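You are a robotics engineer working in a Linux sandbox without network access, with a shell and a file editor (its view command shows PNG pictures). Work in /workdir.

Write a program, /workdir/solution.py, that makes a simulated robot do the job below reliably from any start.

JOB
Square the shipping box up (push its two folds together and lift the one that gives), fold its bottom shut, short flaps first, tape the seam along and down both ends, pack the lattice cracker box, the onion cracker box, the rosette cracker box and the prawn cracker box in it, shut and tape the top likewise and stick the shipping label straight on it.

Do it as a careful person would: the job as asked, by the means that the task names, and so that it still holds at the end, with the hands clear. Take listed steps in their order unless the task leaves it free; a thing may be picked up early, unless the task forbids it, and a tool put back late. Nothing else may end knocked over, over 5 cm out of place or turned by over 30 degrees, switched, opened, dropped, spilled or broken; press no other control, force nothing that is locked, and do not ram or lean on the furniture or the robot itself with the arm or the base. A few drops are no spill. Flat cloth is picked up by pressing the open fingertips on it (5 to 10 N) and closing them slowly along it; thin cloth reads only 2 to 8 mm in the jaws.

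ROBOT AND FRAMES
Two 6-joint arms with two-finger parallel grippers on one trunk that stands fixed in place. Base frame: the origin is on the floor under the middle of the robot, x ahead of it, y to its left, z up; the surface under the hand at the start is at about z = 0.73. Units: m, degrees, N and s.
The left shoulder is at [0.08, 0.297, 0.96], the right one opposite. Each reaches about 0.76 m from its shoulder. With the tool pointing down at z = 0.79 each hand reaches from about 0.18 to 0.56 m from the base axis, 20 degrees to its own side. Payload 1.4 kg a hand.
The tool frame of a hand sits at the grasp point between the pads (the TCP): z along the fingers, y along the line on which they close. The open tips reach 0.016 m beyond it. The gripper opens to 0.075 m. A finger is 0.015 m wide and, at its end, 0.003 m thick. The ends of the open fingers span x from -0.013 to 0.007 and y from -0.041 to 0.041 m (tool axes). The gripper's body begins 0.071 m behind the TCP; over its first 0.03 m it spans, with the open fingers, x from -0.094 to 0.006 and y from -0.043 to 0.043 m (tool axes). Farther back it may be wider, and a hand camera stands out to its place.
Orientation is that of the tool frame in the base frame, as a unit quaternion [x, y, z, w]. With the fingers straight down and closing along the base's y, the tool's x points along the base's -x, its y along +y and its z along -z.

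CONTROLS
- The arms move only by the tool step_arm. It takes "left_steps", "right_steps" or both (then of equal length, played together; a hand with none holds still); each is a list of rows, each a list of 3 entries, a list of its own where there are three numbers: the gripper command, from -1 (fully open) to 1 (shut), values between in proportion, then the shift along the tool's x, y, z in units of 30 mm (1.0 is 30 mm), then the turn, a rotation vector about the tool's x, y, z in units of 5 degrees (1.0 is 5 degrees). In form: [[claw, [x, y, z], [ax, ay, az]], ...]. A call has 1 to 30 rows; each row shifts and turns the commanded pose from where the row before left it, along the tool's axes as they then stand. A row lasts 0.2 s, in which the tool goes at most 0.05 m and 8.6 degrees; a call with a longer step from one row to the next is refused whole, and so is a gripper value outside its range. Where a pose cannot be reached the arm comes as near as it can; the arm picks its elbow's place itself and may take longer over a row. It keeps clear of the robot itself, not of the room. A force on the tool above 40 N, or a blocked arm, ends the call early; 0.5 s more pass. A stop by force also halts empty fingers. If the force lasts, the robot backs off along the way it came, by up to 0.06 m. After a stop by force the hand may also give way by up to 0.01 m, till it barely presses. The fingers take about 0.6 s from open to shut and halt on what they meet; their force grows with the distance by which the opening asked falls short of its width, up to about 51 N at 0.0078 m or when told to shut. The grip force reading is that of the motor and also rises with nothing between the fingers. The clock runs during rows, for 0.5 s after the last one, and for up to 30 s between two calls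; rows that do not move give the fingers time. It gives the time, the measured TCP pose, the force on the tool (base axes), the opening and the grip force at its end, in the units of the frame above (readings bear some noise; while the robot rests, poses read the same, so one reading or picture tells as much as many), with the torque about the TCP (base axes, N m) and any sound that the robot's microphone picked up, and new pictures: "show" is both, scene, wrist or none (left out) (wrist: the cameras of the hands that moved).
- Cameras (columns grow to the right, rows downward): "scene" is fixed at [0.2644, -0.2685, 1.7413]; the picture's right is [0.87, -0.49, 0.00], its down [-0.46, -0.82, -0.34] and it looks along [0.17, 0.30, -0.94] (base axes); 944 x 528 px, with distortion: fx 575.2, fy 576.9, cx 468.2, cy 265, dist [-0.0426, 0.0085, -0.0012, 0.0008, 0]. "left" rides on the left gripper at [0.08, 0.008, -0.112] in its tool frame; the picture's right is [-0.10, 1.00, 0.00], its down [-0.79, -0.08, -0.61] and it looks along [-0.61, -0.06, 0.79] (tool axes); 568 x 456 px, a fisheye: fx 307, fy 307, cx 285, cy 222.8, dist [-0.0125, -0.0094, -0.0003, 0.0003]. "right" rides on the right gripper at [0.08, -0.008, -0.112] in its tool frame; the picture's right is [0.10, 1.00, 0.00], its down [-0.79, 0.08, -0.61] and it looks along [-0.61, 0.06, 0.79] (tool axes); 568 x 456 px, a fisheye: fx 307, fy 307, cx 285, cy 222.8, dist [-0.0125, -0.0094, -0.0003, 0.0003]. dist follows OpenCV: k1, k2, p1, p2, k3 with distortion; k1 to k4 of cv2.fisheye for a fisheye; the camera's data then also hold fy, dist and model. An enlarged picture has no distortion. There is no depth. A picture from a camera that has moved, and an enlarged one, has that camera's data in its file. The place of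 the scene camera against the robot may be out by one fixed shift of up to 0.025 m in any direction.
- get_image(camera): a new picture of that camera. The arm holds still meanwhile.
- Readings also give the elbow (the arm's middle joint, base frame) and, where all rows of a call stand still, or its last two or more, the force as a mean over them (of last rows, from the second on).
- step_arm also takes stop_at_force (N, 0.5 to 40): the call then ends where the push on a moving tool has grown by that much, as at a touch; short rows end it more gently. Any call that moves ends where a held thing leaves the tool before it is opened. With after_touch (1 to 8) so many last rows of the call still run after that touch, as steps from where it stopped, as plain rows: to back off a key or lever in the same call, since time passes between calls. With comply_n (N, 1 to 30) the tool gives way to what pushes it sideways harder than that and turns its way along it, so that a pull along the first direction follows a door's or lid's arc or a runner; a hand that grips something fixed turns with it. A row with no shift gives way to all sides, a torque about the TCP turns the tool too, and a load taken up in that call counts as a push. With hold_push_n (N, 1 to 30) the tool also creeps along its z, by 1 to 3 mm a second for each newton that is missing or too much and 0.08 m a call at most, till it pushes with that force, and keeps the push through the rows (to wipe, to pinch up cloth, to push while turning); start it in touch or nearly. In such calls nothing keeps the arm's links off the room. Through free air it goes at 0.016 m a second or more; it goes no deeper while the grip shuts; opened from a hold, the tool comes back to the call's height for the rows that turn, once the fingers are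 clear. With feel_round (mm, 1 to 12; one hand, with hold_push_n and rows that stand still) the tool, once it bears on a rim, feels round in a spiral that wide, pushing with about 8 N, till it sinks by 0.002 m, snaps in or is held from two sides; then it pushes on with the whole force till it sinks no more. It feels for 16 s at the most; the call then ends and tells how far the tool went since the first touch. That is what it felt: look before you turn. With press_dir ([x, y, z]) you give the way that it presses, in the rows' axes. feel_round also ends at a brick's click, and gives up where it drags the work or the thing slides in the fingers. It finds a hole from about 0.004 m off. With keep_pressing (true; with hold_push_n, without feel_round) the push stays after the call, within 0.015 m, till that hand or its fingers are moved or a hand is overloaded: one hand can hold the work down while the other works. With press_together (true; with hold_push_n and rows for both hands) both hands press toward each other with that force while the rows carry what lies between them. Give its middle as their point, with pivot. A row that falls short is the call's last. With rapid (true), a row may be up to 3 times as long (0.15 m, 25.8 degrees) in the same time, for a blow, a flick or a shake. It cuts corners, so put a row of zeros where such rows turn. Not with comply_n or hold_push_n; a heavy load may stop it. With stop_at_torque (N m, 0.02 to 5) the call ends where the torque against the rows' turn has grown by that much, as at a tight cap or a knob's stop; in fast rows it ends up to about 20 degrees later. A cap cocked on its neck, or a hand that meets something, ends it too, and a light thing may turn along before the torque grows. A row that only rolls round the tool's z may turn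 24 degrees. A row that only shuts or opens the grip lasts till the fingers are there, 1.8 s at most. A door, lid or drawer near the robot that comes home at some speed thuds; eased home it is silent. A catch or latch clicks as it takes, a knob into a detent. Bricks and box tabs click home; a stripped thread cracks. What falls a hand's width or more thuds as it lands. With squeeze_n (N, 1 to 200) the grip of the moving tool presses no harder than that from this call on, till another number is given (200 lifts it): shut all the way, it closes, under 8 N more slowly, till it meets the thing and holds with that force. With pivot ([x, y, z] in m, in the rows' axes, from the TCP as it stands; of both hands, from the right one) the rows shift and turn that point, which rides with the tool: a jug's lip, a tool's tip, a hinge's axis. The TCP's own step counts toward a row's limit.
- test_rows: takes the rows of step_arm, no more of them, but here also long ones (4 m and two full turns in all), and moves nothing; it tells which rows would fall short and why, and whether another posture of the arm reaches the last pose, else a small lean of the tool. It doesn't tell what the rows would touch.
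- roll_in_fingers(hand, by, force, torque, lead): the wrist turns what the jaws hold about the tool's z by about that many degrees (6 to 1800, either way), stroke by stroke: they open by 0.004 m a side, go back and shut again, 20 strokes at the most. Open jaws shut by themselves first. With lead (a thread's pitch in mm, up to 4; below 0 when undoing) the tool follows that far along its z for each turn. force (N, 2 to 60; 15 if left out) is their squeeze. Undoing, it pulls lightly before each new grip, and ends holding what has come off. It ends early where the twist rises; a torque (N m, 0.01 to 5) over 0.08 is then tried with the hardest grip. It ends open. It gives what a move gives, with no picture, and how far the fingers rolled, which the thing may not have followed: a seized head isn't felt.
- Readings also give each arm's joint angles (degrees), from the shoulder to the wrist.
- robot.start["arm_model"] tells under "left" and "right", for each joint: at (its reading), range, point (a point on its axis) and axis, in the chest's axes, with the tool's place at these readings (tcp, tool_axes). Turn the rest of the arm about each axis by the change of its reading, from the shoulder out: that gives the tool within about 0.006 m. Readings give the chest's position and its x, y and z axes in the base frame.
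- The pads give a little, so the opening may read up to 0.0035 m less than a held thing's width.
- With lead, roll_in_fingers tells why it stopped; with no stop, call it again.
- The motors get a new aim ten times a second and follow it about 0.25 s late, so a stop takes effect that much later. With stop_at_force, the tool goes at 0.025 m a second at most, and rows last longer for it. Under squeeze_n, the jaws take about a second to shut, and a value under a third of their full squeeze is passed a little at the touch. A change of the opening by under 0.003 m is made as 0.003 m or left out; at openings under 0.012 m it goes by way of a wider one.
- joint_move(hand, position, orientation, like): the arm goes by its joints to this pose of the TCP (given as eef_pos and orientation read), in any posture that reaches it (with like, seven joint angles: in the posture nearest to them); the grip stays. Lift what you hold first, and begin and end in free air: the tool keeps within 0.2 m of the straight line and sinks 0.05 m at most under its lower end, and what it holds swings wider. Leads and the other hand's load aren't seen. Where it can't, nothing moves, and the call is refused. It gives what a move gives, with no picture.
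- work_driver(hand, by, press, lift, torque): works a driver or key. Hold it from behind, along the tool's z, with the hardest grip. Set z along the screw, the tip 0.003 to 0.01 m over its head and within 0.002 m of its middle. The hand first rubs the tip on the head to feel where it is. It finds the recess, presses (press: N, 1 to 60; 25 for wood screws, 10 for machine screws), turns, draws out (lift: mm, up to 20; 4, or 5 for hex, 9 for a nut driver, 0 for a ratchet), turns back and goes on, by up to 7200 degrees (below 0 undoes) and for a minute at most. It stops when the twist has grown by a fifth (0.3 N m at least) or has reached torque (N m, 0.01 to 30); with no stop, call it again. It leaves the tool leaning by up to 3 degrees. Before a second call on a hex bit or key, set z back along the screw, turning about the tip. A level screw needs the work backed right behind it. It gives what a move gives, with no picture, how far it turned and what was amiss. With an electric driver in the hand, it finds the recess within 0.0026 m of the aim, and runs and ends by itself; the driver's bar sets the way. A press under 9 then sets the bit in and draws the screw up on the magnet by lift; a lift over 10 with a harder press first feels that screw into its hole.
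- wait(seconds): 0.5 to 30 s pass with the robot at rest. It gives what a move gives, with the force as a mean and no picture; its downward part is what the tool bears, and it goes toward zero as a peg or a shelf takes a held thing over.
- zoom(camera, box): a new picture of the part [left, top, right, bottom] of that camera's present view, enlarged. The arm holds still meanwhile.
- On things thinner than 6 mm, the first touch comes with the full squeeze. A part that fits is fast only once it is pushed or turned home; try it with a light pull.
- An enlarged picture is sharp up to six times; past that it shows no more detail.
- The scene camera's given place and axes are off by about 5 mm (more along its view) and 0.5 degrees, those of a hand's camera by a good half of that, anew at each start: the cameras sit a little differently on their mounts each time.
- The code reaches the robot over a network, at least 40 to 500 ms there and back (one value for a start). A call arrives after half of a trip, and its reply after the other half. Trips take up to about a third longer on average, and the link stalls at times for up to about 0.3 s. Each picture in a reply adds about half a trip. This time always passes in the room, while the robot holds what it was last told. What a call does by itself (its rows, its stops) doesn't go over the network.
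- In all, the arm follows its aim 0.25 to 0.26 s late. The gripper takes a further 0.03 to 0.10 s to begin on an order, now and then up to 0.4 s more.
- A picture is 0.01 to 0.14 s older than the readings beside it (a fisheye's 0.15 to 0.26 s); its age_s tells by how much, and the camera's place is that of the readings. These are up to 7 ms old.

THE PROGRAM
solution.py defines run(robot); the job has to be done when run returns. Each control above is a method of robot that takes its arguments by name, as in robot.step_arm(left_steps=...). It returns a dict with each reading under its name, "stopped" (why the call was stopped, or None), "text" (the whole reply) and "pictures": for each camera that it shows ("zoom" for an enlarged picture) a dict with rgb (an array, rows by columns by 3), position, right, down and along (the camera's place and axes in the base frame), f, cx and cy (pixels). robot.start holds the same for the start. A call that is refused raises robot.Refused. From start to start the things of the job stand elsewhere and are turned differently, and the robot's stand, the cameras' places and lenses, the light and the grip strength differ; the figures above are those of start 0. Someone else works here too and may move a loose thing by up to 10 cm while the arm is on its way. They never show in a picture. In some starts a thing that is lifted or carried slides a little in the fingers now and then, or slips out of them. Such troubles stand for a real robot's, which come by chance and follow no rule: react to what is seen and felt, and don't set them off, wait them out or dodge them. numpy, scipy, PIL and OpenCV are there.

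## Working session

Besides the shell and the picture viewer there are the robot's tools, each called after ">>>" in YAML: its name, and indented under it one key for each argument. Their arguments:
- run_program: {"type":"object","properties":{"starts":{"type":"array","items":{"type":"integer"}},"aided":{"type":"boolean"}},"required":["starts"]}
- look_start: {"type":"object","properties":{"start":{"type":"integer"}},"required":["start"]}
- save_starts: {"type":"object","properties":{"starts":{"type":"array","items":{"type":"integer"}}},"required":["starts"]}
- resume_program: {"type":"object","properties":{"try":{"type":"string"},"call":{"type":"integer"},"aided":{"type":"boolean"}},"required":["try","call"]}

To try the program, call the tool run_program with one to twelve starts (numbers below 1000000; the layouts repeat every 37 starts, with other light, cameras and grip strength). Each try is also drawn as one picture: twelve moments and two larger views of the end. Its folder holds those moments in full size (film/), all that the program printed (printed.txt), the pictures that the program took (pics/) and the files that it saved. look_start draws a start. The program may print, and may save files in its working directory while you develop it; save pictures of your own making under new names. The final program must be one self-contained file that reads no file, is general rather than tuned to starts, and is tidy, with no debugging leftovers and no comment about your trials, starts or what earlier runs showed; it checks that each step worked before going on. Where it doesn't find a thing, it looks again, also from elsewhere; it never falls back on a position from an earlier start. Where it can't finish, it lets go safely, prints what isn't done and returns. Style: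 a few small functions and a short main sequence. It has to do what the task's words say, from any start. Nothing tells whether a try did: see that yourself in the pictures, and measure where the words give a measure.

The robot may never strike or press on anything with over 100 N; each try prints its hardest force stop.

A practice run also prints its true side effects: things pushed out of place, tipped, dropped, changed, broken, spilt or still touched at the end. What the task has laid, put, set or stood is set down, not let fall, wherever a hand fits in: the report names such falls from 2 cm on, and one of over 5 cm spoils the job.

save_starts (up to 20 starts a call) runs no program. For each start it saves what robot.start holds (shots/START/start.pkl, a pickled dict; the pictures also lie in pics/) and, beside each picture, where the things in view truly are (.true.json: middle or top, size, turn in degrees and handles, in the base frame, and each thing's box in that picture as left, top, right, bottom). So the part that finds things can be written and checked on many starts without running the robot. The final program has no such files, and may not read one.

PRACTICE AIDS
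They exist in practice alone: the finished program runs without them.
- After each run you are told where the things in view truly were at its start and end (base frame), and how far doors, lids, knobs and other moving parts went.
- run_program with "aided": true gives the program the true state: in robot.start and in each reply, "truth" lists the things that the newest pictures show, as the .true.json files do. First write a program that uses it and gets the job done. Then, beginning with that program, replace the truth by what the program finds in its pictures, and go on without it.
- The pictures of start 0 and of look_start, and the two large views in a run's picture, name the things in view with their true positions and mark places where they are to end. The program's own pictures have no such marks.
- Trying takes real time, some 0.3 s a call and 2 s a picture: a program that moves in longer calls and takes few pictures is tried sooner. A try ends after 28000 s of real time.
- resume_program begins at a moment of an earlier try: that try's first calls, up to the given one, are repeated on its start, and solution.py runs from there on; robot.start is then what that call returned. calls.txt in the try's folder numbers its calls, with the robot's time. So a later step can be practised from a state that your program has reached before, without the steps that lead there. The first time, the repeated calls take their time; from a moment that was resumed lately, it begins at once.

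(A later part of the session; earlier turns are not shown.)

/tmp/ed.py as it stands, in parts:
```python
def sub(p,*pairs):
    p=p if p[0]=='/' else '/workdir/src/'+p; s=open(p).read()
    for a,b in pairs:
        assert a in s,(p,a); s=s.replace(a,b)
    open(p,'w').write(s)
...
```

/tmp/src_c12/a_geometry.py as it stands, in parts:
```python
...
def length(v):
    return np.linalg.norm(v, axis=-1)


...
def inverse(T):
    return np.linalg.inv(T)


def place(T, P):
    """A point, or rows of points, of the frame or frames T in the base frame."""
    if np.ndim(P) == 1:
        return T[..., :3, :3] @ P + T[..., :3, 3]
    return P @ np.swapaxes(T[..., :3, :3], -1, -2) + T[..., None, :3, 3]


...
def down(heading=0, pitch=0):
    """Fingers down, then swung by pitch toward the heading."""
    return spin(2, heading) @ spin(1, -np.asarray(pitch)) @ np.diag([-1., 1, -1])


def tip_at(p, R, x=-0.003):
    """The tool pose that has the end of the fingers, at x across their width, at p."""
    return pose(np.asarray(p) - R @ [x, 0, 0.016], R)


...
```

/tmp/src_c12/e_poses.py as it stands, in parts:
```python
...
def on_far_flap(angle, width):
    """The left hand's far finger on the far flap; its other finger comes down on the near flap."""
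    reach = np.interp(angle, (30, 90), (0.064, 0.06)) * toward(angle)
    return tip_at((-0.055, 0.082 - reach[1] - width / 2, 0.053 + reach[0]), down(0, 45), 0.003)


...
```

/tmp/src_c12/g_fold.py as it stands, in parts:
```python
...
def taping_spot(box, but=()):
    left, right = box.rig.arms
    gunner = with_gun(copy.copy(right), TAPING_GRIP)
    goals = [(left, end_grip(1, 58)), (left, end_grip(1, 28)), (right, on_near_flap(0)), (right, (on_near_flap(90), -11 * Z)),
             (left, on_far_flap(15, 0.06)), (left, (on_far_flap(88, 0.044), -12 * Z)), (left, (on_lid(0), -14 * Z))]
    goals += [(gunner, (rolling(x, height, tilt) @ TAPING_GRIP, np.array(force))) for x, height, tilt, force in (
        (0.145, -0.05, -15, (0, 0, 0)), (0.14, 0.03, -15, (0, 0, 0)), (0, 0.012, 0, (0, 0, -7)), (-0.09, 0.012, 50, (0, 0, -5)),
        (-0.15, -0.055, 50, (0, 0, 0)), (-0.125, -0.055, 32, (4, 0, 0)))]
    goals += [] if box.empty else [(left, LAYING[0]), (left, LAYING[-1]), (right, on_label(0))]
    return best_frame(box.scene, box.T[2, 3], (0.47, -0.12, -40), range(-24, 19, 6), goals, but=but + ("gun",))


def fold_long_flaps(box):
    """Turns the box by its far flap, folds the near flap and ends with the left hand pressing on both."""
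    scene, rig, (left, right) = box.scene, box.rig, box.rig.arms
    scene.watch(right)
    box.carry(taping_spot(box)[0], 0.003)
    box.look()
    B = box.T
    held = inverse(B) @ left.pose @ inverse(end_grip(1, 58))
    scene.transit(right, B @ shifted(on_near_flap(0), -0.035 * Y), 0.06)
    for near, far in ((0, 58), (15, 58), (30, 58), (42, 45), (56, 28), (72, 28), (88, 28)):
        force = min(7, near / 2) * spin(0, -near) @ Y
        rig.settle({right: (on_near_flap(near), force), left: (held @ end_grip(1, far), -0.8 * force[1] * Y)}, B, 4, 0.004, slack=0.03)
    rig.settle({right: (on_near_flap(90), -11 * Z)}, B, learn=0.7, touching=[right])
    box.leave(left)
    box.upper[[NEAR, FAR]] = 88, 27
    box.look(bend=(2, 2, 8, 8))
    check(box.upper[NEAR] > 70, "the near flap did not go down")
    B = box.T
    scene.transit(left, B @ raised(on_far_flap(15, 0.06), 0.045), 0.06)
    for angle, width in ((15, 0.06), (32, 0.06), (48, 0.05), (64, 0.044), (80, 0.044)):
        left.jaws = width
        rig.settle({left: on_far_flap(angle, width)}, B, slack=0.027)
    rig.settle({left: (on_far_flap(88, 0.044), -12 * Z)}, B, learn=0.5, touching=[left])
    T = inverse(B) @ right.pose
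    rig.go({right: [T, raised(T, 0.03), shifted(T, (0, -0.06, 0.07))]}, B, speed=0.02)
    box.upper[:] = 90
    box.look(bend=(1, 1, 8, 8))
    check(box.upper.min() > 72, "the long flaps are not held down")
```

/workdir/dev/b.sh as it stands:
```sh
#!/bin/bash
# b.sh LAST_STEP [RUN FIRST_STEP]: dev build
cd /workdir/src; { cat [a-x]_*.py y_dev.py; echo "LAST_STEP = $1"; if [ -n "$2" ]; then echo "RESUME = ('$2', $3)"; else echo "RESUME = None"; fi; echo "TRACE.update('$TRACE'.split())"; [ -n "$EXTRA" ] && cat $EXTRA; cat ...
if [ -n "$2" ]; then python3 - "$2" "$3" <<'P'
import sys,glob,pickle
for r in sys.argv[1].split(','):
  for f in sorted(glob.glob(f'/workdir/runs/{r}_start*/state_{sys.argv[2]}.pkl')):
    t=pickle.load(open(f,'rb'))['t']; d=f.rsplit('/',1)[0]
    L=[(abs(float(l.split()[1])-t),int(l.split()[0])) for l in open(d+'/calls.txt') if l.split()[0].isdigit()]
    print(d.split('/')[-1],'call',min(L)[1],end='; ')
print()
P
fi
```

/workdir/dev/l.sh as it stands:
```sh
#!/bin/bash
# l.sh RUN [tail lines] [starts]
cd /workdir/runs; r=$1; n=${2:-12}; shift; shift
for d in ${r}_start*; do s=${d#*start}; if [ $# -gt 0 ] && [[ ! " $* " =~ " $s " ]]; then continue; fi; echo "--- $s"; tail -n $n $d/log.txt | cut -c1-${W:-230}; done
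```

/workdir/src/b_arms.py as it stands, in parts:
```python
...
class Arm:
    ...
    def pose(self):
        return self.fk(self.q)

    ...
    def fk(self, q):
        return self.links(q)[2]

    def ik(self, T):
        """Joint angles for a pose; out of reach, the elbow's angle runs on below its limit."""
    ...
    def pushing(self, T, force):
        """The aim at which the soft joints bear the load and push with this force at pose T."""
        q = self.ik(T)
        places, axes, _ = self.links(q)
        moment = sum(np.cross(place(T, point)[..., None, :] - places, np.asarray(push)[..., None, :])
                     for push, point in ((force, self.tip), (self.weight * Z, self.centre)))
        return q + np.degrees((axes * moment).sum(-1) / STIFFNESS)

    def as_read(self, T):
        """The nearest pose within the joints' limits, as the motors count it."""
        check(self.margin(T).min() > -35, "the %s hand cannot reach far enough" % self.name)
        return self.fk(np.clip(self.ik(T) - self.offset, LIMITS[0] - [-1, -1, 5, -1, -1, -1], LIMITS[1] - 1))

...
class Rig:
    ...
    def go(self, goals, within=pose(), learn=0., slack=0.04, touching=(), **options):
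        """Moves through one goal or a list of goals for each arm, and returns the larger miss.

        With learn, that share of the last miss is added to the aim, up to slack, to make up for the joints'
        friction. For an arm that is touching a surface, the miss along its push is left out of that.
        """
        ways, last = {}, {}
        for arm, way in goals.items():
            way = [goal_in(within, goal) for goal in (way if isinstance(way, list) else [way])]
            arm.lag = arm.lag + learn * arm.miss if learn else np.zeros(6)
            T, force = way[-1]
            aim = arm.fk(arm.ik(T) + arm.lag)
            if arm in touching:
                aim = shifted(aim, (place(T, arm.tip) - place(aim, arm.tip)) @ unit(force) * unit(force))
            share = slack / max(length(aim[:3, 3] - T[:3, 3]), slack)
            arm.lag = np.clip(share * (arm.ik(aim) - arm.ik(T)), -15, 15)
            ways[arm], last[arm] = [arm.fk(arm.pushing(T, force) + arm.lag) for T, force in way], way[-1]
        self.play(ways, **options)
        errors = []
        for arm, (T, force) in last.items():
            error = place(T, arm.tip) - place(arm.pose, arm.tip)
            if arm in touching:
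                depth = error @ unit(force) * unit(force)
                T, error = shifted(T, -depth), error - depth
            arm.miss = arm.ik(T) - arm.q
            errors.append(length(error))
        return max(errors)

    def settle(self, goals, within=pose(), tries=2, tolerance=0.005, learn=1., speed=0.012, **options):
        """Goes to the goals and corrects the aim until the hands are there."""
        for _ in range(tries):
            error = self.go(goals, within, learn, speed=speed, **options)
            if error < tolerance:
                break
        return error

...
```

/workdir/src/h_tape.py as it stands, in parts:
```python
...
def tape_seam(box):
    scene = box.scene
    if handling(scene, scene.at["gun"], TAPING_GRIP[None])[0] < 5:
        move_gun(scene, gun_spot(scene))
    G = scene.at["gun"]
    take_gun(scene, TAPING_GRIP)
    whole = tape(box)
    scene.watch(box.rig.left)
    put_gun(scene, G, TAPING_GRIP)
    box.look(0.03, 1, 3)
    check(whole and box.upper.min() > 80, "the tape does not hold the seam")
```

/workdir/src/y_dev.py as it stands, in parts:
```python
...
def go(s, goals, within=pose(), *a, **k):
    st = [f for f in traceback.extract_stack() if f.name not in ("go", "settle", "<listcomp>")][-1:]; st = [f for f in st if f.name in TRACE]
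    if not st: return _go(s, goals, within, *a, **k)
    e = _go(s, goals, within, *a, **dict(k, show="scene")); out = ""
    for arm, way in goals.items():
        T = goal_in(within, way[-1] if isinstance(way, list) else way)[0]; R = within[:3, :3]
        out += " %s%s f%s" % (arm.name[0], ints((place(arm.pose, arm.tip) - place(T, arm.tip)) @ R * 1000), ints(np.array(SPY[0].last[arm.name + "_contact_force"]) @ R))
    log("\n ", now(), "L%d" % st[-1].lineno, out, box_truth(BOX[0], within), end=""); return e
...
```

```bash
cd /workdir; cat src/y_dev.py src/z_main.py
```

```text
import builtins, pickle, time as _time, traceback, io, glob, re
np.set_printoptions(precision=3, suppress=True, linewidth=220)
_log = open("log.txt", "w")
def log(*a, **k):
    builtins.print(*a, **k, file=_log); _log.flush()
TRUTH = {}
class Spy:
    def __init__(s, robot):
        s.r, s.start, s.Refused, s.t = robot, robot.start, robot.Refused, 0; s.note(robot.start); SPY[:] = [s]
    def note(s, r):
        for t in r.get("truth", []): TRUTH[t["name"]] = dict(t, when=s.r._n)
        s.t = r.get("time", s.t); s.last = r if "left_contact_force" in r else getattr(s, "last", None)
        if r.get("stopped"): log(" STOP", s.r._n - 1, r["stopped"][3:70], end="")
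        if r.get("heard"): log(" <%s>" % re.sub("[^a-z]+", " ", str(r["heard"])).strip()[:24], end="")
        for l in r["text"].split("\n"):
            if "out of reach" in l: log(" SHORT", s.r._n - 1, l[:1], l[l.find("("):][:90].replace("the ", ""), end="")
        return r
    def __getattr__(s, name):
        return lambda **k: s.note(getattr(s.r, name)(**k))
SPY = []
def now(): return "#%d" % (SPY[0].r._n - 1)
def fresh(name):
    t = TRUTH.get(name); return t if t and t["when"] >= SPY[0].r._n - 3 else None
def true_spot(name):
    if name == "flat":
        i = TRUTH.get("shipping box inside"); return i and np.r_[(np.array(i["top"]) + 0.08 * toward(i["yaw"]) + 0.045 * toward(i["yaw"] + 90))[:2], i["yaw"]]
    t = TRUTH.get(dict(label="shipping label", gun="red tape gun").get(name, name + " cracker box"))
    if not t: return None
    if name == "gun": return np.r_[(np.array(t["centre"]) + spin(2, t["yaw"]) @ [-0.0934, -0.017, 0])[:2], t["yaw"]]
    return np.r_[t["centre"][:2], t["yaw"] + 90 * (name == "label")]
def off(name, T):
    t = true_spot(name)
    if t is None: return sp(T) if name != "leaflet" else ""
    d = spot_of(T) - t; return "%.0f,%.0f/%.0f" % (d[0] * 1000, d[1] * 1000, wrapped(d[2]))
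def ints(v): return ",".join("-" if x is None else "%.0f" % x for x in v)
def sp(T): s = spot_of(T); return "(%.3f,%.3f,%.0f)" % tuple(s)
def true_box(empty=True):
    """true frame in the bottom-up convention (or top-up), shear, upper angles"""
    w = [t["now"] if n != "back" else 180 - t["now"] for n in ("left", "right", "back") for t in [fresh("shipping box %s wall" % n)] if t]
    sh = w[0] if w else 90; F = carton(sh); P, Q, ang = [], [], [None] * 4
    for k, n in enumerate(("left", "right", "front", "back")):
        t = fresh("shipping box %s wall" % n) or (n == "front" and fresh("shipping box"))
        if t: P.append(F[3 * k, 0]); Q.append(t["centre"])
        for j, end in ((1, "bottom"), (2, "top")):
            t = fresh("shipping box %s %s flap" % (n, end))
            if t:
                P.append(F[3 * k + j, 0] - F[3 * k + j, 2]); Q.append(t["pivot"])
                if (j == 1) == empty: ang[k if empty or k > 1 else 1 - k] = t["now"]
    if len(P) < 3 or np.linalg.svd(P - np.mean(P, 0))[1][1] < 0.01: return None, sh, ang
    P, Q = np.array(P), np.array(Q); R = Rotation.align_vectors(Q - Q.mean(0), P - P.mean(0))[0].as_matrix()
    T = pose(Q.mean(0) - R @ P.mean(0), R)
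    return (T, sh, ang) if empty else (T @ pose(R=spin(1, 180)), 180 - sh, ang)
def box_truth(box, ref=None):
    T, sh, ang = true_box(box.empty); out = "T%.0f[%s]" % (sh, ints(ang))
    if T is None: return out
    if ref is None: d = difference(box.T, T); return out + " e%s/%.0f" % (ints(d[3:] * 1000), d[2])
    D = inverse(ref) @ T; return out + " @%s/%s" % (ints(D[:3, 3] * 1000), ints(difference(D, pose())[:3])) + (" P%s th%.0f" % (" ".join(ints(place(inverse(T) @ a.pose, a.tip) * 1000) for a in box.rig.arms), np.degrees(np.arccos(T[2, 2]))) if "PTS" in TRACE else "")
TRACE = set(); _go = Rig.go
def go(s, goals, within=pose(), *a, **k):
    st = [f for f in traceback.extract_stack() if f.name not in ("go", "settle", "<listcomp>")][-1:]; st = [f for f in st if f.name in TRACE]
    if not st: return _go(s, goals, within, *a, **k)
    e = _go(s, goals, within, *a, **dict(k, show="scene")); out = ""
    for arm, way in goals.items():
        T = goal_in(within, way[-1] if isinstance(way, list) else way)[0]; R = within[:3, :3]
        out += " %s%s f%s" % (arm.name[0], ints((place(arm.pose, arm.tip) - place(T, arm.tip)) @ R * 1000), ints(np.array(SPY[0].last[arm.name + "_contact_force"]) @ R))
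    log("\n ", now(), "L%d" % st[-1].lineno, out, box_truth(BOX[0], within), end=""); return e
Rig.go = go; BOX = []
class _P(pickle.Pickler):
    def persistent_id(s, o):
        if isinstance(o, Spy): return "robot"
        if isinstance(o, type) and globals().get(o.__name__) is o: return o.__name__
def _make(cls): return cls.__new__(cls)
def save(scene, tag):
    objs = dict(scene=scene, rig=scene.rig, left=scene.rig.left, right=scene.rig.right, box=scene.box)
    def enc(v):
        for k, o in objs.items():
            if o is not None and v is o: return "@" + k
        return type(v)(map(enc, v)) if isinstance(v, (tuple, list)) else v
    n = SPY[0].r._n - 1
    pickle.dump(dict({k: {a: enc(v) for a, v in vars(o).items() if a != "robot"} for k, o in objs.items() if o}, t=SPY[0].t), open(f"state_{tag}.pkl", "wb"))
    log(f"\n== {tag} {STEPS[tag % 12].__name__} #{n} t={SPY[0].t:.0f}", end="")
def restore(robot, data):
    objs = {k: _make(c) for k, c in dict(scene=Scene, rig=Rig, left=Arm, right=Arm, box=Box).items() if k in data}
    def dec(v):
        return objs[v[1:]] if isinstance(v, str) and v[:1] == "@" else type(v)(map(dec, v)) if isinstance(v, (tuple, list)) else v
    for k, o in objs.items(): vars(o).update({a: dec(v) for a, v in data[k].items()})
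    for h in ("left", "right"):
        if "mount" in data[h]: objs[h].camera, objs[h].seat = data[h]["mount"], np.zeros(6)
    objs["rig"].robot = Spy(robot); return objs["scene"]
_find = Scene.find
def find(s, name, views, spots=None):
    before = dict(s.at); ok = _find(s, name, views, spots); log("", name[:3], ok and off(name, s.at[name]), end=";"); FINDS.append(0)
    pickle.dump(dict(name=name, at=before, after=s.at.get(name), ok=ok, spots=None if spots is None else np.float16(spots), true=true_spot(name), views=dumped(views)), open("find_%s_%d.pkl" % (now()[1:], len(FINDS)), "wb"))
    return ok
FINDS = []
def dumped(views): return [(v.T, v.spread, np.packbits(v.free > 0.5), v.tag) for v in views]
Scene.find = find
_Fit = Fit.__init__
def _init(s, *a, **k): _Fit(s, *a, **k); LAST[:] = [s]
LAST = []; Fit.__init__ = _init
_look = Box.look; _fit = Box.fit; SH = []
def fit(s, views, *a): r = _fit(s, views, *a); SH.append((r, views, LAST[0])); return r
def tcp_shifts(rig, fit):
    out = ""
    for v, n in zip(fit.views, fit.nudges):
        for a in rig.arms:
            if v.tag[1] == a.name: p = place(inverse(a.mount), 0 * X); out += " %s%s" % (a.name[0], ints((place(nudged(v.T, n), p) - place(v.T, p)) * 1000))
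    return out
Box.fit = fit
def look(s, *a, **k):
    guess = copy.copy(s); name = traceback.extract_stack()[-2].name; ok = False; SH.clear()
    try: d = _look(s, *a, **k); ok = True; return d
    finally:
        log("\n", now(), name[:9], sp(s.T), "mv%.0f" % (length(s.T[:3, 3] - guess.T[:3, 3]) * 1000), "%.0f[%s]" % (s.shear, ints(s.upper)), "/".join("%.0f" % (100 * r[0]) for r in SH), box_truth(s) + tcp_shifts(s.rig, max(SH, key=lambda r: r[0])[2]), "" if ok else "FAILED", end="")
        pickle.dump(dict(T=guess.T, shear=guess.shear, upper=guess.upper, lower=guess.lower, a=a, k=k, truth={n: t for n in TRUTH for t in [fresh(n)] if t},
                         views=dumped(SH[0][1])), open("look_%s.pkl" % now()[1:], "wb"))
Box.look = look
_view = Scene.view
def view(s, arm=None, *a, **k):
    v = _view(s, arm, *a, **k); name = arm.name if arm else "scene"; v.tag = (int(v.picture["rgb"][::7, ::7].sum()), name, s.tone.get(name, 0.)); return v
_send = Rig.send
def send(s, ways, options):
    stopped = _send(s, ways, options); row = int(re.search(r"row (\d+)", stopped).group(1)) - 1 if stopped and "row" in stopped else -1
    for arm, way in ways.items():
        d = difference(way[min(row, len(way) - 1)], arm.reading)
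        if length(d[3:]) > 0.06 or stopped: log(" [%s gap%.0f/%.0f q%s f%.0f]" % (arm.name[0], length(d[3:]) * 1000, length(d[:3]), ints(arm.ik(way[min(row, len(way) - 1)]) - arm.ik(arm.reading)), length(np.array(SPY[0].last[arm.name + "_contact_force"]))), end="")
    if stopped and "TEXT" in TRACE: log(stopped)
    return stopped
Rig.send = send
Scene.view = view
_best = best_frame
def best_frame(*a, **k):
    T, score = _best(*a, **k); log(" spot", sp(T), "%.0f" % score, end=""); return T, score

def run(robot):
    try:
        if RESUME:
            states = [pickle.load(open(f, "rb")) for r in RESUME[0].split(",") for f in glob.glob("/workdir/runs/%s_start*/state_%d.pkl" % (r, RESUME[1]))]
            scene = restore(robot, min(states, key=lambda d: sum(length(d[h]["reading"][:3, 3] - robot.start[h + "_eef_pos"]) for h in ("left", "right")) + abs(d["t"] - robot.start["time"]) * 1e-4)); first = RESUME[1]
        else:
            scene = Scene(Rig(Spy(robot))); scene.survey(); log("\n", *[n[:3] + " " + off(n, T) + ";" for n, T in scene.at.items()], end="")
            Box(scene, scene.at.pop("flat") @ LYING, 2); first = 0
        BOX[:] = [scene.box]
        for i in range(first, LAST_STEP + 1):
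            save(scene, i); STEPS[i](scene.box)
        save(scene, LAST_STEP + 1)
    except Exception as e:
        log("\n", now(), "EXC", repr(e), *["%s:%d" % (f.name, f.lineno) for f in traceback.extract_tb(e.__traceback__)[1:]]); scene.view()
    log()
```

```bash
cd /workdir; ls runs | tail -20; for s in 30 33 29; do echo "--- $s"; grep -n "STOP" runs/094_start$s/log.txt | cut -c1-260; done; dev/l.sh 096 12
```

```text
087_start0
087_start19
087_start25
087_start29
087_start3
088_start3
089_start25
089_start3
090_start25
091_start25
092_start25
093_start3
094_start14
094_start15
094_start29
094_start30
094_start33
094_start4
095_start33
096_start33
--- 30
57: #251 fold_long (0.481,-0.115,-37) mv12 92[92,89,90,33] 80 T92[90,90,90,33] e1,2,-0/1 l0,-1,-3 r-2,3,2  STOP 261 in row 8 (left hand): the arm was blocked (hand on something o STOP 262 in row 10 (left hand): the arm was blocked (hand on something 
59:== 4 tape_seam #266 t=416 gun 4,-0/0; gun 0,-3/-0; gun 1,-3/0; STOP 295 in row 2 (right hand): the force on the tool passed its limit  gun False; gun 0,-3/1; gun 0,-1/1; gun -1,-2/1;
--- 33
14:  #88 L1284  l4,-1,-2 f-2,-2,5 r1,-3,-2 f5,-2,0 T2[0,-0,0,0] @-37,0,0/91,1,1 STOP 89 in row 21 (left hand): the arm was blocked (hand on something 
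52: #249 fold_long (0.479,-0.110,-36) mv11 91[91,91,89,32] 84 T92[90,90,90,32] e-3,-12,-0/-1 l-0,-1,-2 r-2,3,2  STOP 259 in row 8 (left hand): the arm was blocked (hand on something o
--- 29
63: #254 fold_long (0.533,-0.083,-41) mv26 92[90,95,90,34] 96 T92[90,95,90,34] e6,-8,-0/-1 l-4,-2,-2 r-1,4,1  STOP 265 in row 8 (left hand): the arm was blocked (hand on something o
--- 33
  #44 L1492  l1,3,3 f1,1,1 T92[90,90,90,32] @-4,12,0/0,-0,1
  #45 L1492  l3,6,7 f1,1,2 T92[90,90,90,42] @-4,12,0/0,0,1
  #46 L1492  l2,4,5 f-3,2,2 T92[90,90,90,45] @-4,12,0/0,0,1
  #47 L1492  l2,1,8 f-2,3,4 T92[90,90,90,59] @-4,12,0/0,0,1
  #48 L1492  l2,0,6 f-0,2,5 T92[90,90,90,61] @-4,12,0/-0,0,1
  #49 L1492  l11,2,14 f-0,1,5 T92[90,90,90,69] @-4,12,0/-0,0,1
  #50 L1492  l9,3,12 f-2,2,4 T92[90,90,90,71] @-4,12,0/-0,0,1 [l gap96/19 q1,4,3,12,-2,1 f10]
  #51 L1493  l-12,4,-2 f4,2,9 T92[90,90,90,89] @-4,12,0/-0,0,1 [l gap93/17 q1,4,4,9,-2,1 f13]
  #52 L1493  l-12,4,-2 f-0,2,12 T92[90,90,90,90] @-4,12,0/-0,0,1
  #53 L1495  r2,3,-1 f1,1,1 T92[90,90,90,90] @-4,10,0/-0,0,1
 #56 fold_long (0.482,-0.113,-35) mv4 91[90,90,91,91] 67 T92[90,90,90,90] e-2,-14,-0/-1 l1,1,1 r-1,3,-1 
== 4 tape_seam #56 t=383
```

```bash
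cd /workdir; ls runs/094_start30 | head -50 | tr '\n' ' '; sed -n 1,3p runs/094_start30/calls.txt; grep -n -i "block" runs/094_start30/calls.txt | head; cat /tmp/ed.py; cat /tmp/h2.py
```

```text
calls.txt film film.png find_270_9.pkl find_285_10.pkl find_290_11.pkl find_302_12.pkl find_302_13.pkl find_306_14.pkl find_317_15.pkl find_57_1.pkl find_57_2.pkl find_57_3.pkl find_57_4.pkl find_57_5.pkl find_57_6.pkl find_57_7.pkl find_57_8.pkl log.txt look_104.pkl look_120.pkl look_124.pkl look_135.pkl look_146.pkl look_157.pkl look_168.pkl look_171.pkl look_187.pkl look_195.pkl look_199.pkl look_211.pkl look_220.pkl look_251.pkl look_266.pkl look_61.pkl look_68.pkl look_71.pkl look_74.pkl look_77.pkl look_81.pkl look_86.pkl look_99.pkl pics printed.txt solution.py state_0.pkl state_1.pkl state_2.pkl state_3.pkl state_4.pkl 1 3.0 s step_arm
2 8.5 s step_arm
3 14.1 s step_arm
def sub(p,*pairs):
    p=p if p[0]=='/' else '/workdir/src/'+p; s=open(p).read()
    for a,b in pairs:
        assert a in s,(p,a); s=s.replace(a,b)
    open(p,'w').write(s)
def between(p,a,b,new):
    p=p if p[0]=='/' else '/workdir/src/'+p; s=open(p).read(); i=s.index(a); j=s.index(b,i) if b else len(s); open(p,'w').write(s[:i]+new+s[j:])
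import os,sys,glob,json,pickle,time; os.chdir('/tmp')
from PIL import Image
exec(''.join(open(f).read() for f in sorted(glob.glob('/workdir/src/[a-x]_*.py'))))
np.set_printoptions(precision=3,suppress=True,linewidth=200)
def tile(ims,cols,w,out='/workdir/pics/a.png'):
    ims=[cv2.resize(i,(w,int(i.shape[0]*w/i.shape[1])),interpolation=cv2.INTER_AREA) for i in ims]; h=max(i.shape[0] for i in ims); o=np.zeros((h*-(-len(ims)//cols),w*cols,3),np.uint8)
    for k,i in enumerate(ims): o[k//cols*h:k//cols*h+len(i),k%cols*w:k%cols*w+w]=i
    Image.fromarray(o).save(out)
def loadpic(f):
    p=json.load(open(f[:-4]+'.json')); p['rgb']=np.array(Image.open(f).convert('RGB')); p['dist']=np.array(p.get('dist',[0]*5)); return p
def draw(view,fits=(),r=1):
    im=np.ascontiguousarray(view.picture['rgb']).copy(); im[view.free<0.5]=im[view.free<0.5]//2+np.array([0,0,60],np.uint8)
    for f in fits:
        for e in f.edges():
            if e.view is view:
                for (u,v),o in zip(e.uv,e.outline): cv2.circle(im,(int(round(u)),int(round(v))),r,(255,0,0) if o else (0,255,255),-1)
    return im
class Fake:
    class Refused(Exception): pass
    def __init__(s,n): s.start=pickle.load(open(f'/workdir/shots/{n}/start.pkl','rb'))
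    def get_image(s,camera): return s.start
    def step_arm(s,**k):
        for h in('left','right'):
            if h+'_steps' in k:
                T=pose(s.start[h+'_eef_pos'],Rotation.from_quat(s.start[h+'_orientation']).as_matrix())
                for g,d,w in k[h+'_steps']: T=T@pose(np.array(d)*0.03,Rotation.from_rotvec(np.array(w)*5,degrees=True).as_matrix())
                s.start[h+'_eef_pos']=T[:3,3]; s.start[h+'_orientation']=Rotation.from_matrix(T[:3,:3]).as_quat(); s.start[h+'_grip_width']=(1-g)*0.0375
        return s.start
HS={}
def hashed(d):
    if d not in HS: HS[d]={int(np.array(Image.open(g).convert('RGB'))[::7,::7].sum()):g for g in glob.glob(d+'/pics/*.png')}
    return HS[d]
def undump(d,views):
    out=[]
    for T,spread,free,(n,name,tone) in views:
        f=hashed(d)[n]
        v=View(loadpic(f),T,(1,1),tone); v.spread=spread; v.free=np.unpackbits(free)[:v.free.size].reshape(v.free.shape).astype(np.float32); v.file=f; out.append(v)
    return out
```

```bash
cd /workdir; cat > /tmp/x1.py <<'E'
def exp(box):
    rig, (left, right), B = box.rig, box.rig.arms, box.T
    held = pose((inverse(B) @ left.pose)[:3, 3], on_far_flap(88, 0.044)[:3, :3])
    for f in (10, 8, 6, 8, 10, 12, 14, 16, 18):
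        rig.go({left: (held, -f * Z)}, B, speed=0.01)
        if rig.stops: break
    rig.stops = 0
    for f in (8, 12, 14, 16, 18, 20):
        rig.go({left: (held, -f * Z)}, B, speed=0.003)
        if rig.stops: break
    rig.stops = 0
    held = tip_at(place(held, left.tip), down(0, 20), 0.003)
    for f in (8, 12, 16, 20, 24, 28):
        rig.go({left: (held, -f * Z)}, B, speed=0.01)
        if rig.stops: break
STEPS = list(STEPS); STEPS[4] = exp
E
TRACE="exp TEXT" EXTRA=/tmp/x1.py dev/b.sh 4 096 4; head -3 runs/096_start33/log.txt; tail -2 runs/096_start33/calls.txt
```

```text
096_start33 call 258; 

== 3 fold_long_flaps #0 t=322 spot (0.464,-0.124,-40) 15
 #9 fold_long (0.469,-0.114,-39) mv11 88[91,92,-2,60] 73 T88[89,90,-0,58] e-4,-11,-5/-1 l1,-1,-2 r-0,0,-0 
260 383.3 s get_image
261 383.4 s get_image
```

>>> resume_program:
  try: "096_start33"
  call: 258
  aided: true

```text
start 33: the program ran to its end; ended at 400 s after 11 calls; force stops 0; side effects: order carton back bottom is still touched; order carton front bottom is still touched; picture: runs/097_start33/film.png
truly, at the start (base frame, m): shipping box middle [0.488, -0.08, 0.732], turned -106.0 degrees; lattice cracker box middle [0.364, 0.268, 0.749], turned 88.0 degrees; shipping box inside top [0.446, -0.069, 0.813], turned -106.0 degrees; onion cracker box middle [0.469, 0.29, 0.749], turned -7.0 degrees; rosette cracker box middle [0.56, 0.147, 0.749], turned -116.0 degrees; prawn cracker box middle [0.447, 0.376, 0.749], turned 14.0 degrees; shipping label middle [0.602, 0.307, 0.805], turned -87.0 degrees; shipping box left bottom flap middle [0.412, -0.028, 0.738], turned to 0.0 degrees (shut 90.0, open 0.0); shipping box front bottom flap middle [0.4, -0.056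, 0.732], turned to 0.0 degrees (shut 90.0, open 0.0); shipping box back bottom flap middle [0.358, -0.21, 0.741], turned to 0.0 degrees (shut 90.0, open 0.0); label feeder middle [0.628, 0.308, 0.767], turned -87.0 degrees; shipping box left wall middle [0.497, -0.051, 0.738], turned to 2.0 degrees (shut 90.0, open 0.0); shipping box back wall middle [0.446, -0.235, 0.741], turned to 178.0 degrees (shut 90.0, open 0.0); shipping box left top flap middle [0.581, -0.075, 0.738], turned to 0.0 degrees (shut 90.0, open 0.0); shipping box front top flap middle [0.576, -0.105, 0.732], turned to 0.0 degrees (shut 90.0, open 0.0); shipping box back top flap middle [0.534, -0.259, 0.741], turned to 0.0 degrees (shut 90.0, open 0.0)
truly, at the end (base frame, m): shipping box middle [0.441, -0.168, 0.861], turned -33.0 degrees; lattice cracker box middle [0.364, 0.268, 0.749], turned 88.0 degrees; shipping box inside top [0.485, -0.099, 0.906], turned -33.0 degrees; onion cracker box middle [0.469, 0.29, 0.749], turned -7.0 degrees; rosette cracker box middle [0.56, 0.148, 0.749], turned -116.0 degrees; prawn cracker box middle [0.447, 0.376, 0.749], turned 14.0 degrees; shipping label middle [0.602, 0.307, 0.805], turned -87.0 degrees; shipping box left bottom flap middle [0.425, -0.059, 0.908], turned to 90.7 degrees (shut 90.0, open 0.0); shipping box back bottom flap middle [0.506, -0.064, 0.912], turned to 90.3 degrees (shut 90.0, open 0.0); shipping box front bottom flap middle [0.463, -0.134, 0.912], turned to 90.4 degrees (shut 90.0, open 0.0); shipping box left wall middle [0.391, -0.037, 0.861], turned to 90.7 degrees (shut 90.0, open 0.0); shipping box back wall middle [0.528, -0.029, 0.861], turned to 89.3 degrees (shut 90.0, open 0.0); shipping box right bottom flap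 middle [0.544, -0.138, 0.908], turned to 90.7 degrees (shut 90.0, open 0.0); shipping box left top flap middle [0.391, -0.037, 0.774], turned to -0.7 degrees (shut 90.0, open 0.0); shipping box right wall middle [0.578, -0.16, 0.861], turned to 90.7 degrees (shut 90.0, open 0.0); shipping box back top flap middle [0.528, -0.03, 0.77], turned to 0.7 degrees (shut 90.0, open 0.0)
truly, parts that move: shipping box left bottom flap turns from 90 (shut) to 0 (open) degrees: 0 at the start, 0 to 90.7 on the way, 90.7 at the end; shipping box front bottom flap turns from 90 (shut) to 0 (open) degrees: 0 at the start, -0.2 to 90.4 on the way, 90.4 at the end; shipping box back bottom flap turns from 90 (shut) to 0 (open) degrees: 0 at the start, 0 to 90.3 on the way, 90.3 at the end; shipping box left wall turns from 90 (shut) to 0 (open) degrees: 2 at the start, 2 to 92.3 on the way, 90.7 at the end; shipping box back wall turns from 90 (shut) to 0 (open) degrees: 178 at the start, 87.7 to 178 on the way, 89.3 at the end; shipping box left top flap turns from 90 (shut) to 0 (open) degrees: 0 at the start, -0.7 to 0 on the way, -0.7 at the end; shipping box front top flap turns from 90 (shut) to 0 (open) degrees: 0 at the start, -1 to 1.1 on the way, -1 at the end; shipping box back top flap turns from 90 (shut) to 0 (open) degrees: 0 at the start, 0 to 3.2 on the way, 0.7 at the end
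```

```bash
cd /workdir; W=500 dev/l.sh 097 40
```

```text
--- 33

== 4 exp #0 t=383 [l gap81/15 q0,3,3,8,-1,-0 f12]
  #1 L1992  l1,1,1 f0,-1,12 T92[90,90,90,90] @-6,12,0/0,0,1 [l gap66/12 q0,3,3,6,-1,-0 f9]
  #2 L1996  l2,1,1 f-2,1,9 T92[90,90,90,90] @-6,12,0/0,0,1 [l gap95/18 q0,4,3,10,-1,0 f12]
  #3 L1996  l-0,1,-1 f-1,0,12 T92[90,90,90,90] @-6,12,0/0,0,1 [l gap109/20 q0,5,4,11,-1,0 f13]
  #4 L1996  l-1,1,-1 f-1,1,13 T92[90,90,90,90] @-6,12,0/0,0,1 STOP 5 pped in row 6 (left hand): the arm was blocked (hand on something o [l gap146/28 q0,6,5,18,-2,-0 f4]stopped in row 6 (left hand): the arm was blocked (hand on something outside); the commanded pose is now the measured one

  #5 L1996  l16,-0,14 f0,0,3 T92[90,90,80,80] @-6,12,0/0,0,1
  #6 L2001  l1,1,-2 f-2,1,7 T91[90,90,90,89] @-7,14,1/0,-0,2
  #7 L2001  l2,2,-3 f3,-0,14 T91[90,90,90,90] @-6,14,0/0,0,2 [l gap70/14 q-0,7,-0,7,-1,1 f18]
  #8 L2001  l1,1,-4 f1,0,18 T91[90,90,90,90] @-6,14,0/0,0,2 [l gap84/17 q-0,9,-1,8,-1,1 f21]
  #9 L2001  l-1,-0,-7 f2,1,21 T91[90,90,90,90] @-6,14,0/0,0,2 [l gap101/20 q-0,11,-0,10,-1,1 f24]
  #10 L2001  l-1,-0,-8 f2,1,24 T91[90,90,90,90] @-6,14,0/0,0,2 [l gap113/23 q-0,12,-1,12,-1,1 f26]
  #11 L2001  l-2,0,-13 f2,0,26 T91[91,91,90,90] @-6,14,0/0,0,2
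== 5 turn_over #11 t=400
```

```bash
cd /workdir
python3 - <<'E'
import sys; sys.path.insert(0,'/tmp')
from ed import *
sub('b_arms.py',('''    def as_read(self, T):''','''    def aim_for(self, T, force):
        """The pose to ask for; one much farther from the hand would count as a blocked arm."""
        q = self.ik(T)
        give = self.pushing(T, force) + self.lag - q
        return self.fk(q + give * 0.095 / max(length(self.fk(q + give)[:3, 3] - T[:3, 3]), 0.095))

    def as_read(self, T):'''),
('[arm.fk(arm.pushing(T, force) + arm.lag) for T, force in way]','[arm.aim_for(*goal) for goal in way]'))
sub('g_fold.py',('rig.settle({left: (on_far_flap(88, 0.044), -12 * Z)}','rig.settle({left: (on_far_flap(88, 0.044), -10 * Z)}'),('(on_far_flap(88, 0.044), -12 * Z)','(on_far_flap(88, 0.044), -10 * Z)'),
('box.upper.min() > 72','box.upper.min() > 80'))
E
cat > /tmp/x1.py <<'E'
STEPS = list(STEPS); STEPS[5] = hang_on_end
E
TRACE="hang_on_end PTS" EXTRA=/tmp/x1.py dev/b.sh 5 094 5; dev/l.sh 094 14 14
```

```text
094_start14 call 347; 094_start15 call 351; 
--- 14
 #418 hang_on_e (0.491,-0.104,-17) mv2 92[90,90,90,91] 78 T92[90,90,90,90] e-8,-7,-0/-1 l1,-2,2 r1,2,2 
 #434 hang_on_e (0.415,-0.079,-21) mv53 93[90,90,90,91] 57/85 T92[90,90,90,90] e-7,-4,-0/-1 l0,-2,0 r0,1,1  spot (0.488,-0.100,-20) 14
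 #439 slide (0.414,-0.077,-21) mv2 93[90,90,90,91] 88 T92[90,90,90,90] e-7,-3,-0/-1 l-0,-1,-1 r-0,2,-0 
 #447 slide (0.488,-0.101,-17) mv1 93[90,90,90,91] 85 T92[90,90,90,90] e-7,-4,-0/-2 l-1,-3,0 r-0,4,-0 
 #451 slide (0.488,-0.101,-17) mv1 93[90,90,90,91] 87 T92[90,90,90,90] e-8,-4,-0/-2 l-0,-2,-0 r-1,3,-1 
 #456 hang_on_e (0.488,-0.104,-17) mv3 92[90,90,90,91] 84 T92[90,90,90,90] e-8,-7,-0/-2 l0,-2,2 r1,2,2 
 #470 hang_on_e (0.408,-0.088,-17) mv54 93[90,90,90,92] 55/83 T92[90,90,90,90] e-6,-4,-0/-1 l0,-2,1 r1,1,1  spot (0.488,-0.100,-20) 14
 #475 slide (0.407,-0.086,-17) mv1 93[90,90,90,92] 85 T92[90,90,90,90] e-7,-3,-0/-1 l-1,-1,-1 r0,2,-0 
 #483 slide (0.490,-0.101,-16) mv3 93[90,90,90,92] 88 T92[90,90,90,90] e-7,-4,-0/-2 l-1,-4,0 r-0,4,-0 
 #487 slide (0.489,-0.101,-16) mv1 93[90,90,90,92] 88 T92[90,90,90,90] e-8,-4,-0/-1 l0,-2,-1 r-1,3,-1 
 #492 hang_on_e (0.490,-0.105,-16) mv3 92[90,90,90,92] 83 T92[90,90,90,90] e-8,-8,-0/-1 l0,-1,1 r1,3,2 
 #506 hang_on_e (0.485,-0.106,-18) mv31 92[90,90,90,91] 68/93 T92[90,90,90,90] e-8,-7,-0/-2 l-0,-1,1 r1,1,1 
 #506 EXC Trouble('the box would not tip over') turn_over:1688 check:26
```

>>> resume_program:
  try: "094_start14"
  call: 347
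  aided: true

```text
start 14: the program ran to its end; ended at 611 s after 42 calls; force stops 0; side effects: none; picture: runs/098_start14/film.png
truly, at the start (base frame, m): shipping box middle [0.48, -0.026, 0.732], turned -87.0 degrees; lattice cracker box middle [0.447, 0.266, 0.749], turned -25.0 degrees; shipping box inside top [0.435, -0.028, 0.813], turned -87.0 degrees; onion cracker box middle [0.454, 0.383, 0.749], turned 80.0 degrees; rosette cracker box middle [0.506, 0.158, 0.749], turned 129.0 degrees; prawn cracker box middle [0.551, 0.394, 0.749], turned 77.0 degrees; shipping label middle [0.66, 0.126, 0.805], turned -100.0 degrees; shipping box left bottom flap middle [0.391, 0.0, 0.738], turned to 0.0 degrees (shut 90.0, open 0.0); shipping box front bottom flap middle [0.388, -0.03, 0.732], turned to 0.0 degrees (shut 90.0, open 0.0); shipping box back bottom flap middle [0.396, -0.19, 0.741], turned to 0.0 degrees (shut 90.0, open 0.0); shipping box left wall middle [0.478, 0.004, 0.738], turned to 2.0 degrees (shut 90.0, open 0.0); shipping box back wall middle [0.487, -0.186, 0.741], turned to 178.0 degrees (shut 90.0, open 0.0); shipping box left top flap middle [0.566, 0.008, 0.738], turned to 0.0 degrees (shut 90.0, open 0.0); shipping box front top flap middle [0.571, -0.022, 0.732], turned to 0.0 degrees (shut 90.0, open 0.0); shipping box back top flap middle [0.578, -0.182, 0.741], turned to 0.0 degrees (shut 90.0, open 0.0); label feeder middle [0.685, 0.122, 0.767], turned -100.0 degrees
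truly, at the end (base frame, m): shipping box middle [0.39, -0.14, 0.861], turned -23.0 degrees; lattice cracker box middle [0.447, 0.268, 0.749], turned -24.0 degrees; shipping box inside top [0.422, -0.065, 0.906], turned -23.0 degrees; onion cracker box middle [0.454, 0.383, 0.749], turned 80.0 degrees; rosette cracker box middle [0.498, 0.191, 0.749], turned 118.0 degrees; prawn cracker box middle [0.551, 0.394, 0.749], turned 77.0 degrees; shipping label middle [0.66, 0.126, 0.805], turned -100.0 degrees; shipping box front bottom flap middle [0.406, -0.103, 0.912], turned to 90.2 degrees (shut 90.0, open 0.0); shipping box back wall middle [0.45, 0.012, 0.861], turned to 88.2 degrees (shut 90.0, open 0.0); shipping box left wall middle [0.317, -0.02, 0.861], turned to 91.8 degrees (shut 90.0, open 0.0); shipping box left bottom flap middle [0.355, -0.035, 0.908], turned to 89.9 degrees (shut 90.0, open 0.0); shipping box front top flap middle [0.39, -0.14, 0.77], turned to 0.8 degrees (shut 90.0, open 0.0); shipping box back bottom flap middle [0.434, -0.025, 0.912], turned to 90.2 degrees (shut 90.0, open 0.0); red tape gun middle [0.46, -0.654, 0.759], turned 20.0 degrees; shipping box right bottom flap middle [0.485, -0.094, 0.908], turned to 89.9 degrees (shut 90.0, open 0.0); shipping box left top flap middle [0.318, -0.02, 0.774], turned to 1.0 degrees (shut 90.0, open 0.0)
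truly, parts that move: shipping box left bottom flap turns from 90 (shut) to 0 (open) degrees: 0 at the start, -1.9 to 168 on the way, 89.9 at the end; shipping box front bottom flap turns from 90 (shut) to 0 (open) degrees: 0 at the start, -2.7 to 90.3 on the way, 90.2 at the end; shipping box back bottom flap turns from 90 (shut) to 0 (open) degrees: 0 at the start, -5.9 to 90.3 on the way, 90.2 at the end; shipping box left wall turns from 90 (shut) to 0 (open) degrees: 2 at the start, 2 to 109.5 on the way, 91.8 at the end; shipping box back wall turns from 90 (shut) to 0 (open) degrees: 178 at the start, 70.5 to 178 on the way, 88.2 at the end; shipping box left top flap turns from 90 (shut) to 0 (open) degrees: 0 at the start, -1 to 2.7 on the way, 1 at the end; shipping box front top flap turns from 90 (shut) to 0 (open) degrees: 0 at the start, -3 to 6.8 on the way, 0.8 at the end; shipping box back top flap turns from 90 (shut) to 0 (open) degrees: 0 at the start, -1.1 to 3.1 on the way, 0.3 at the end
```

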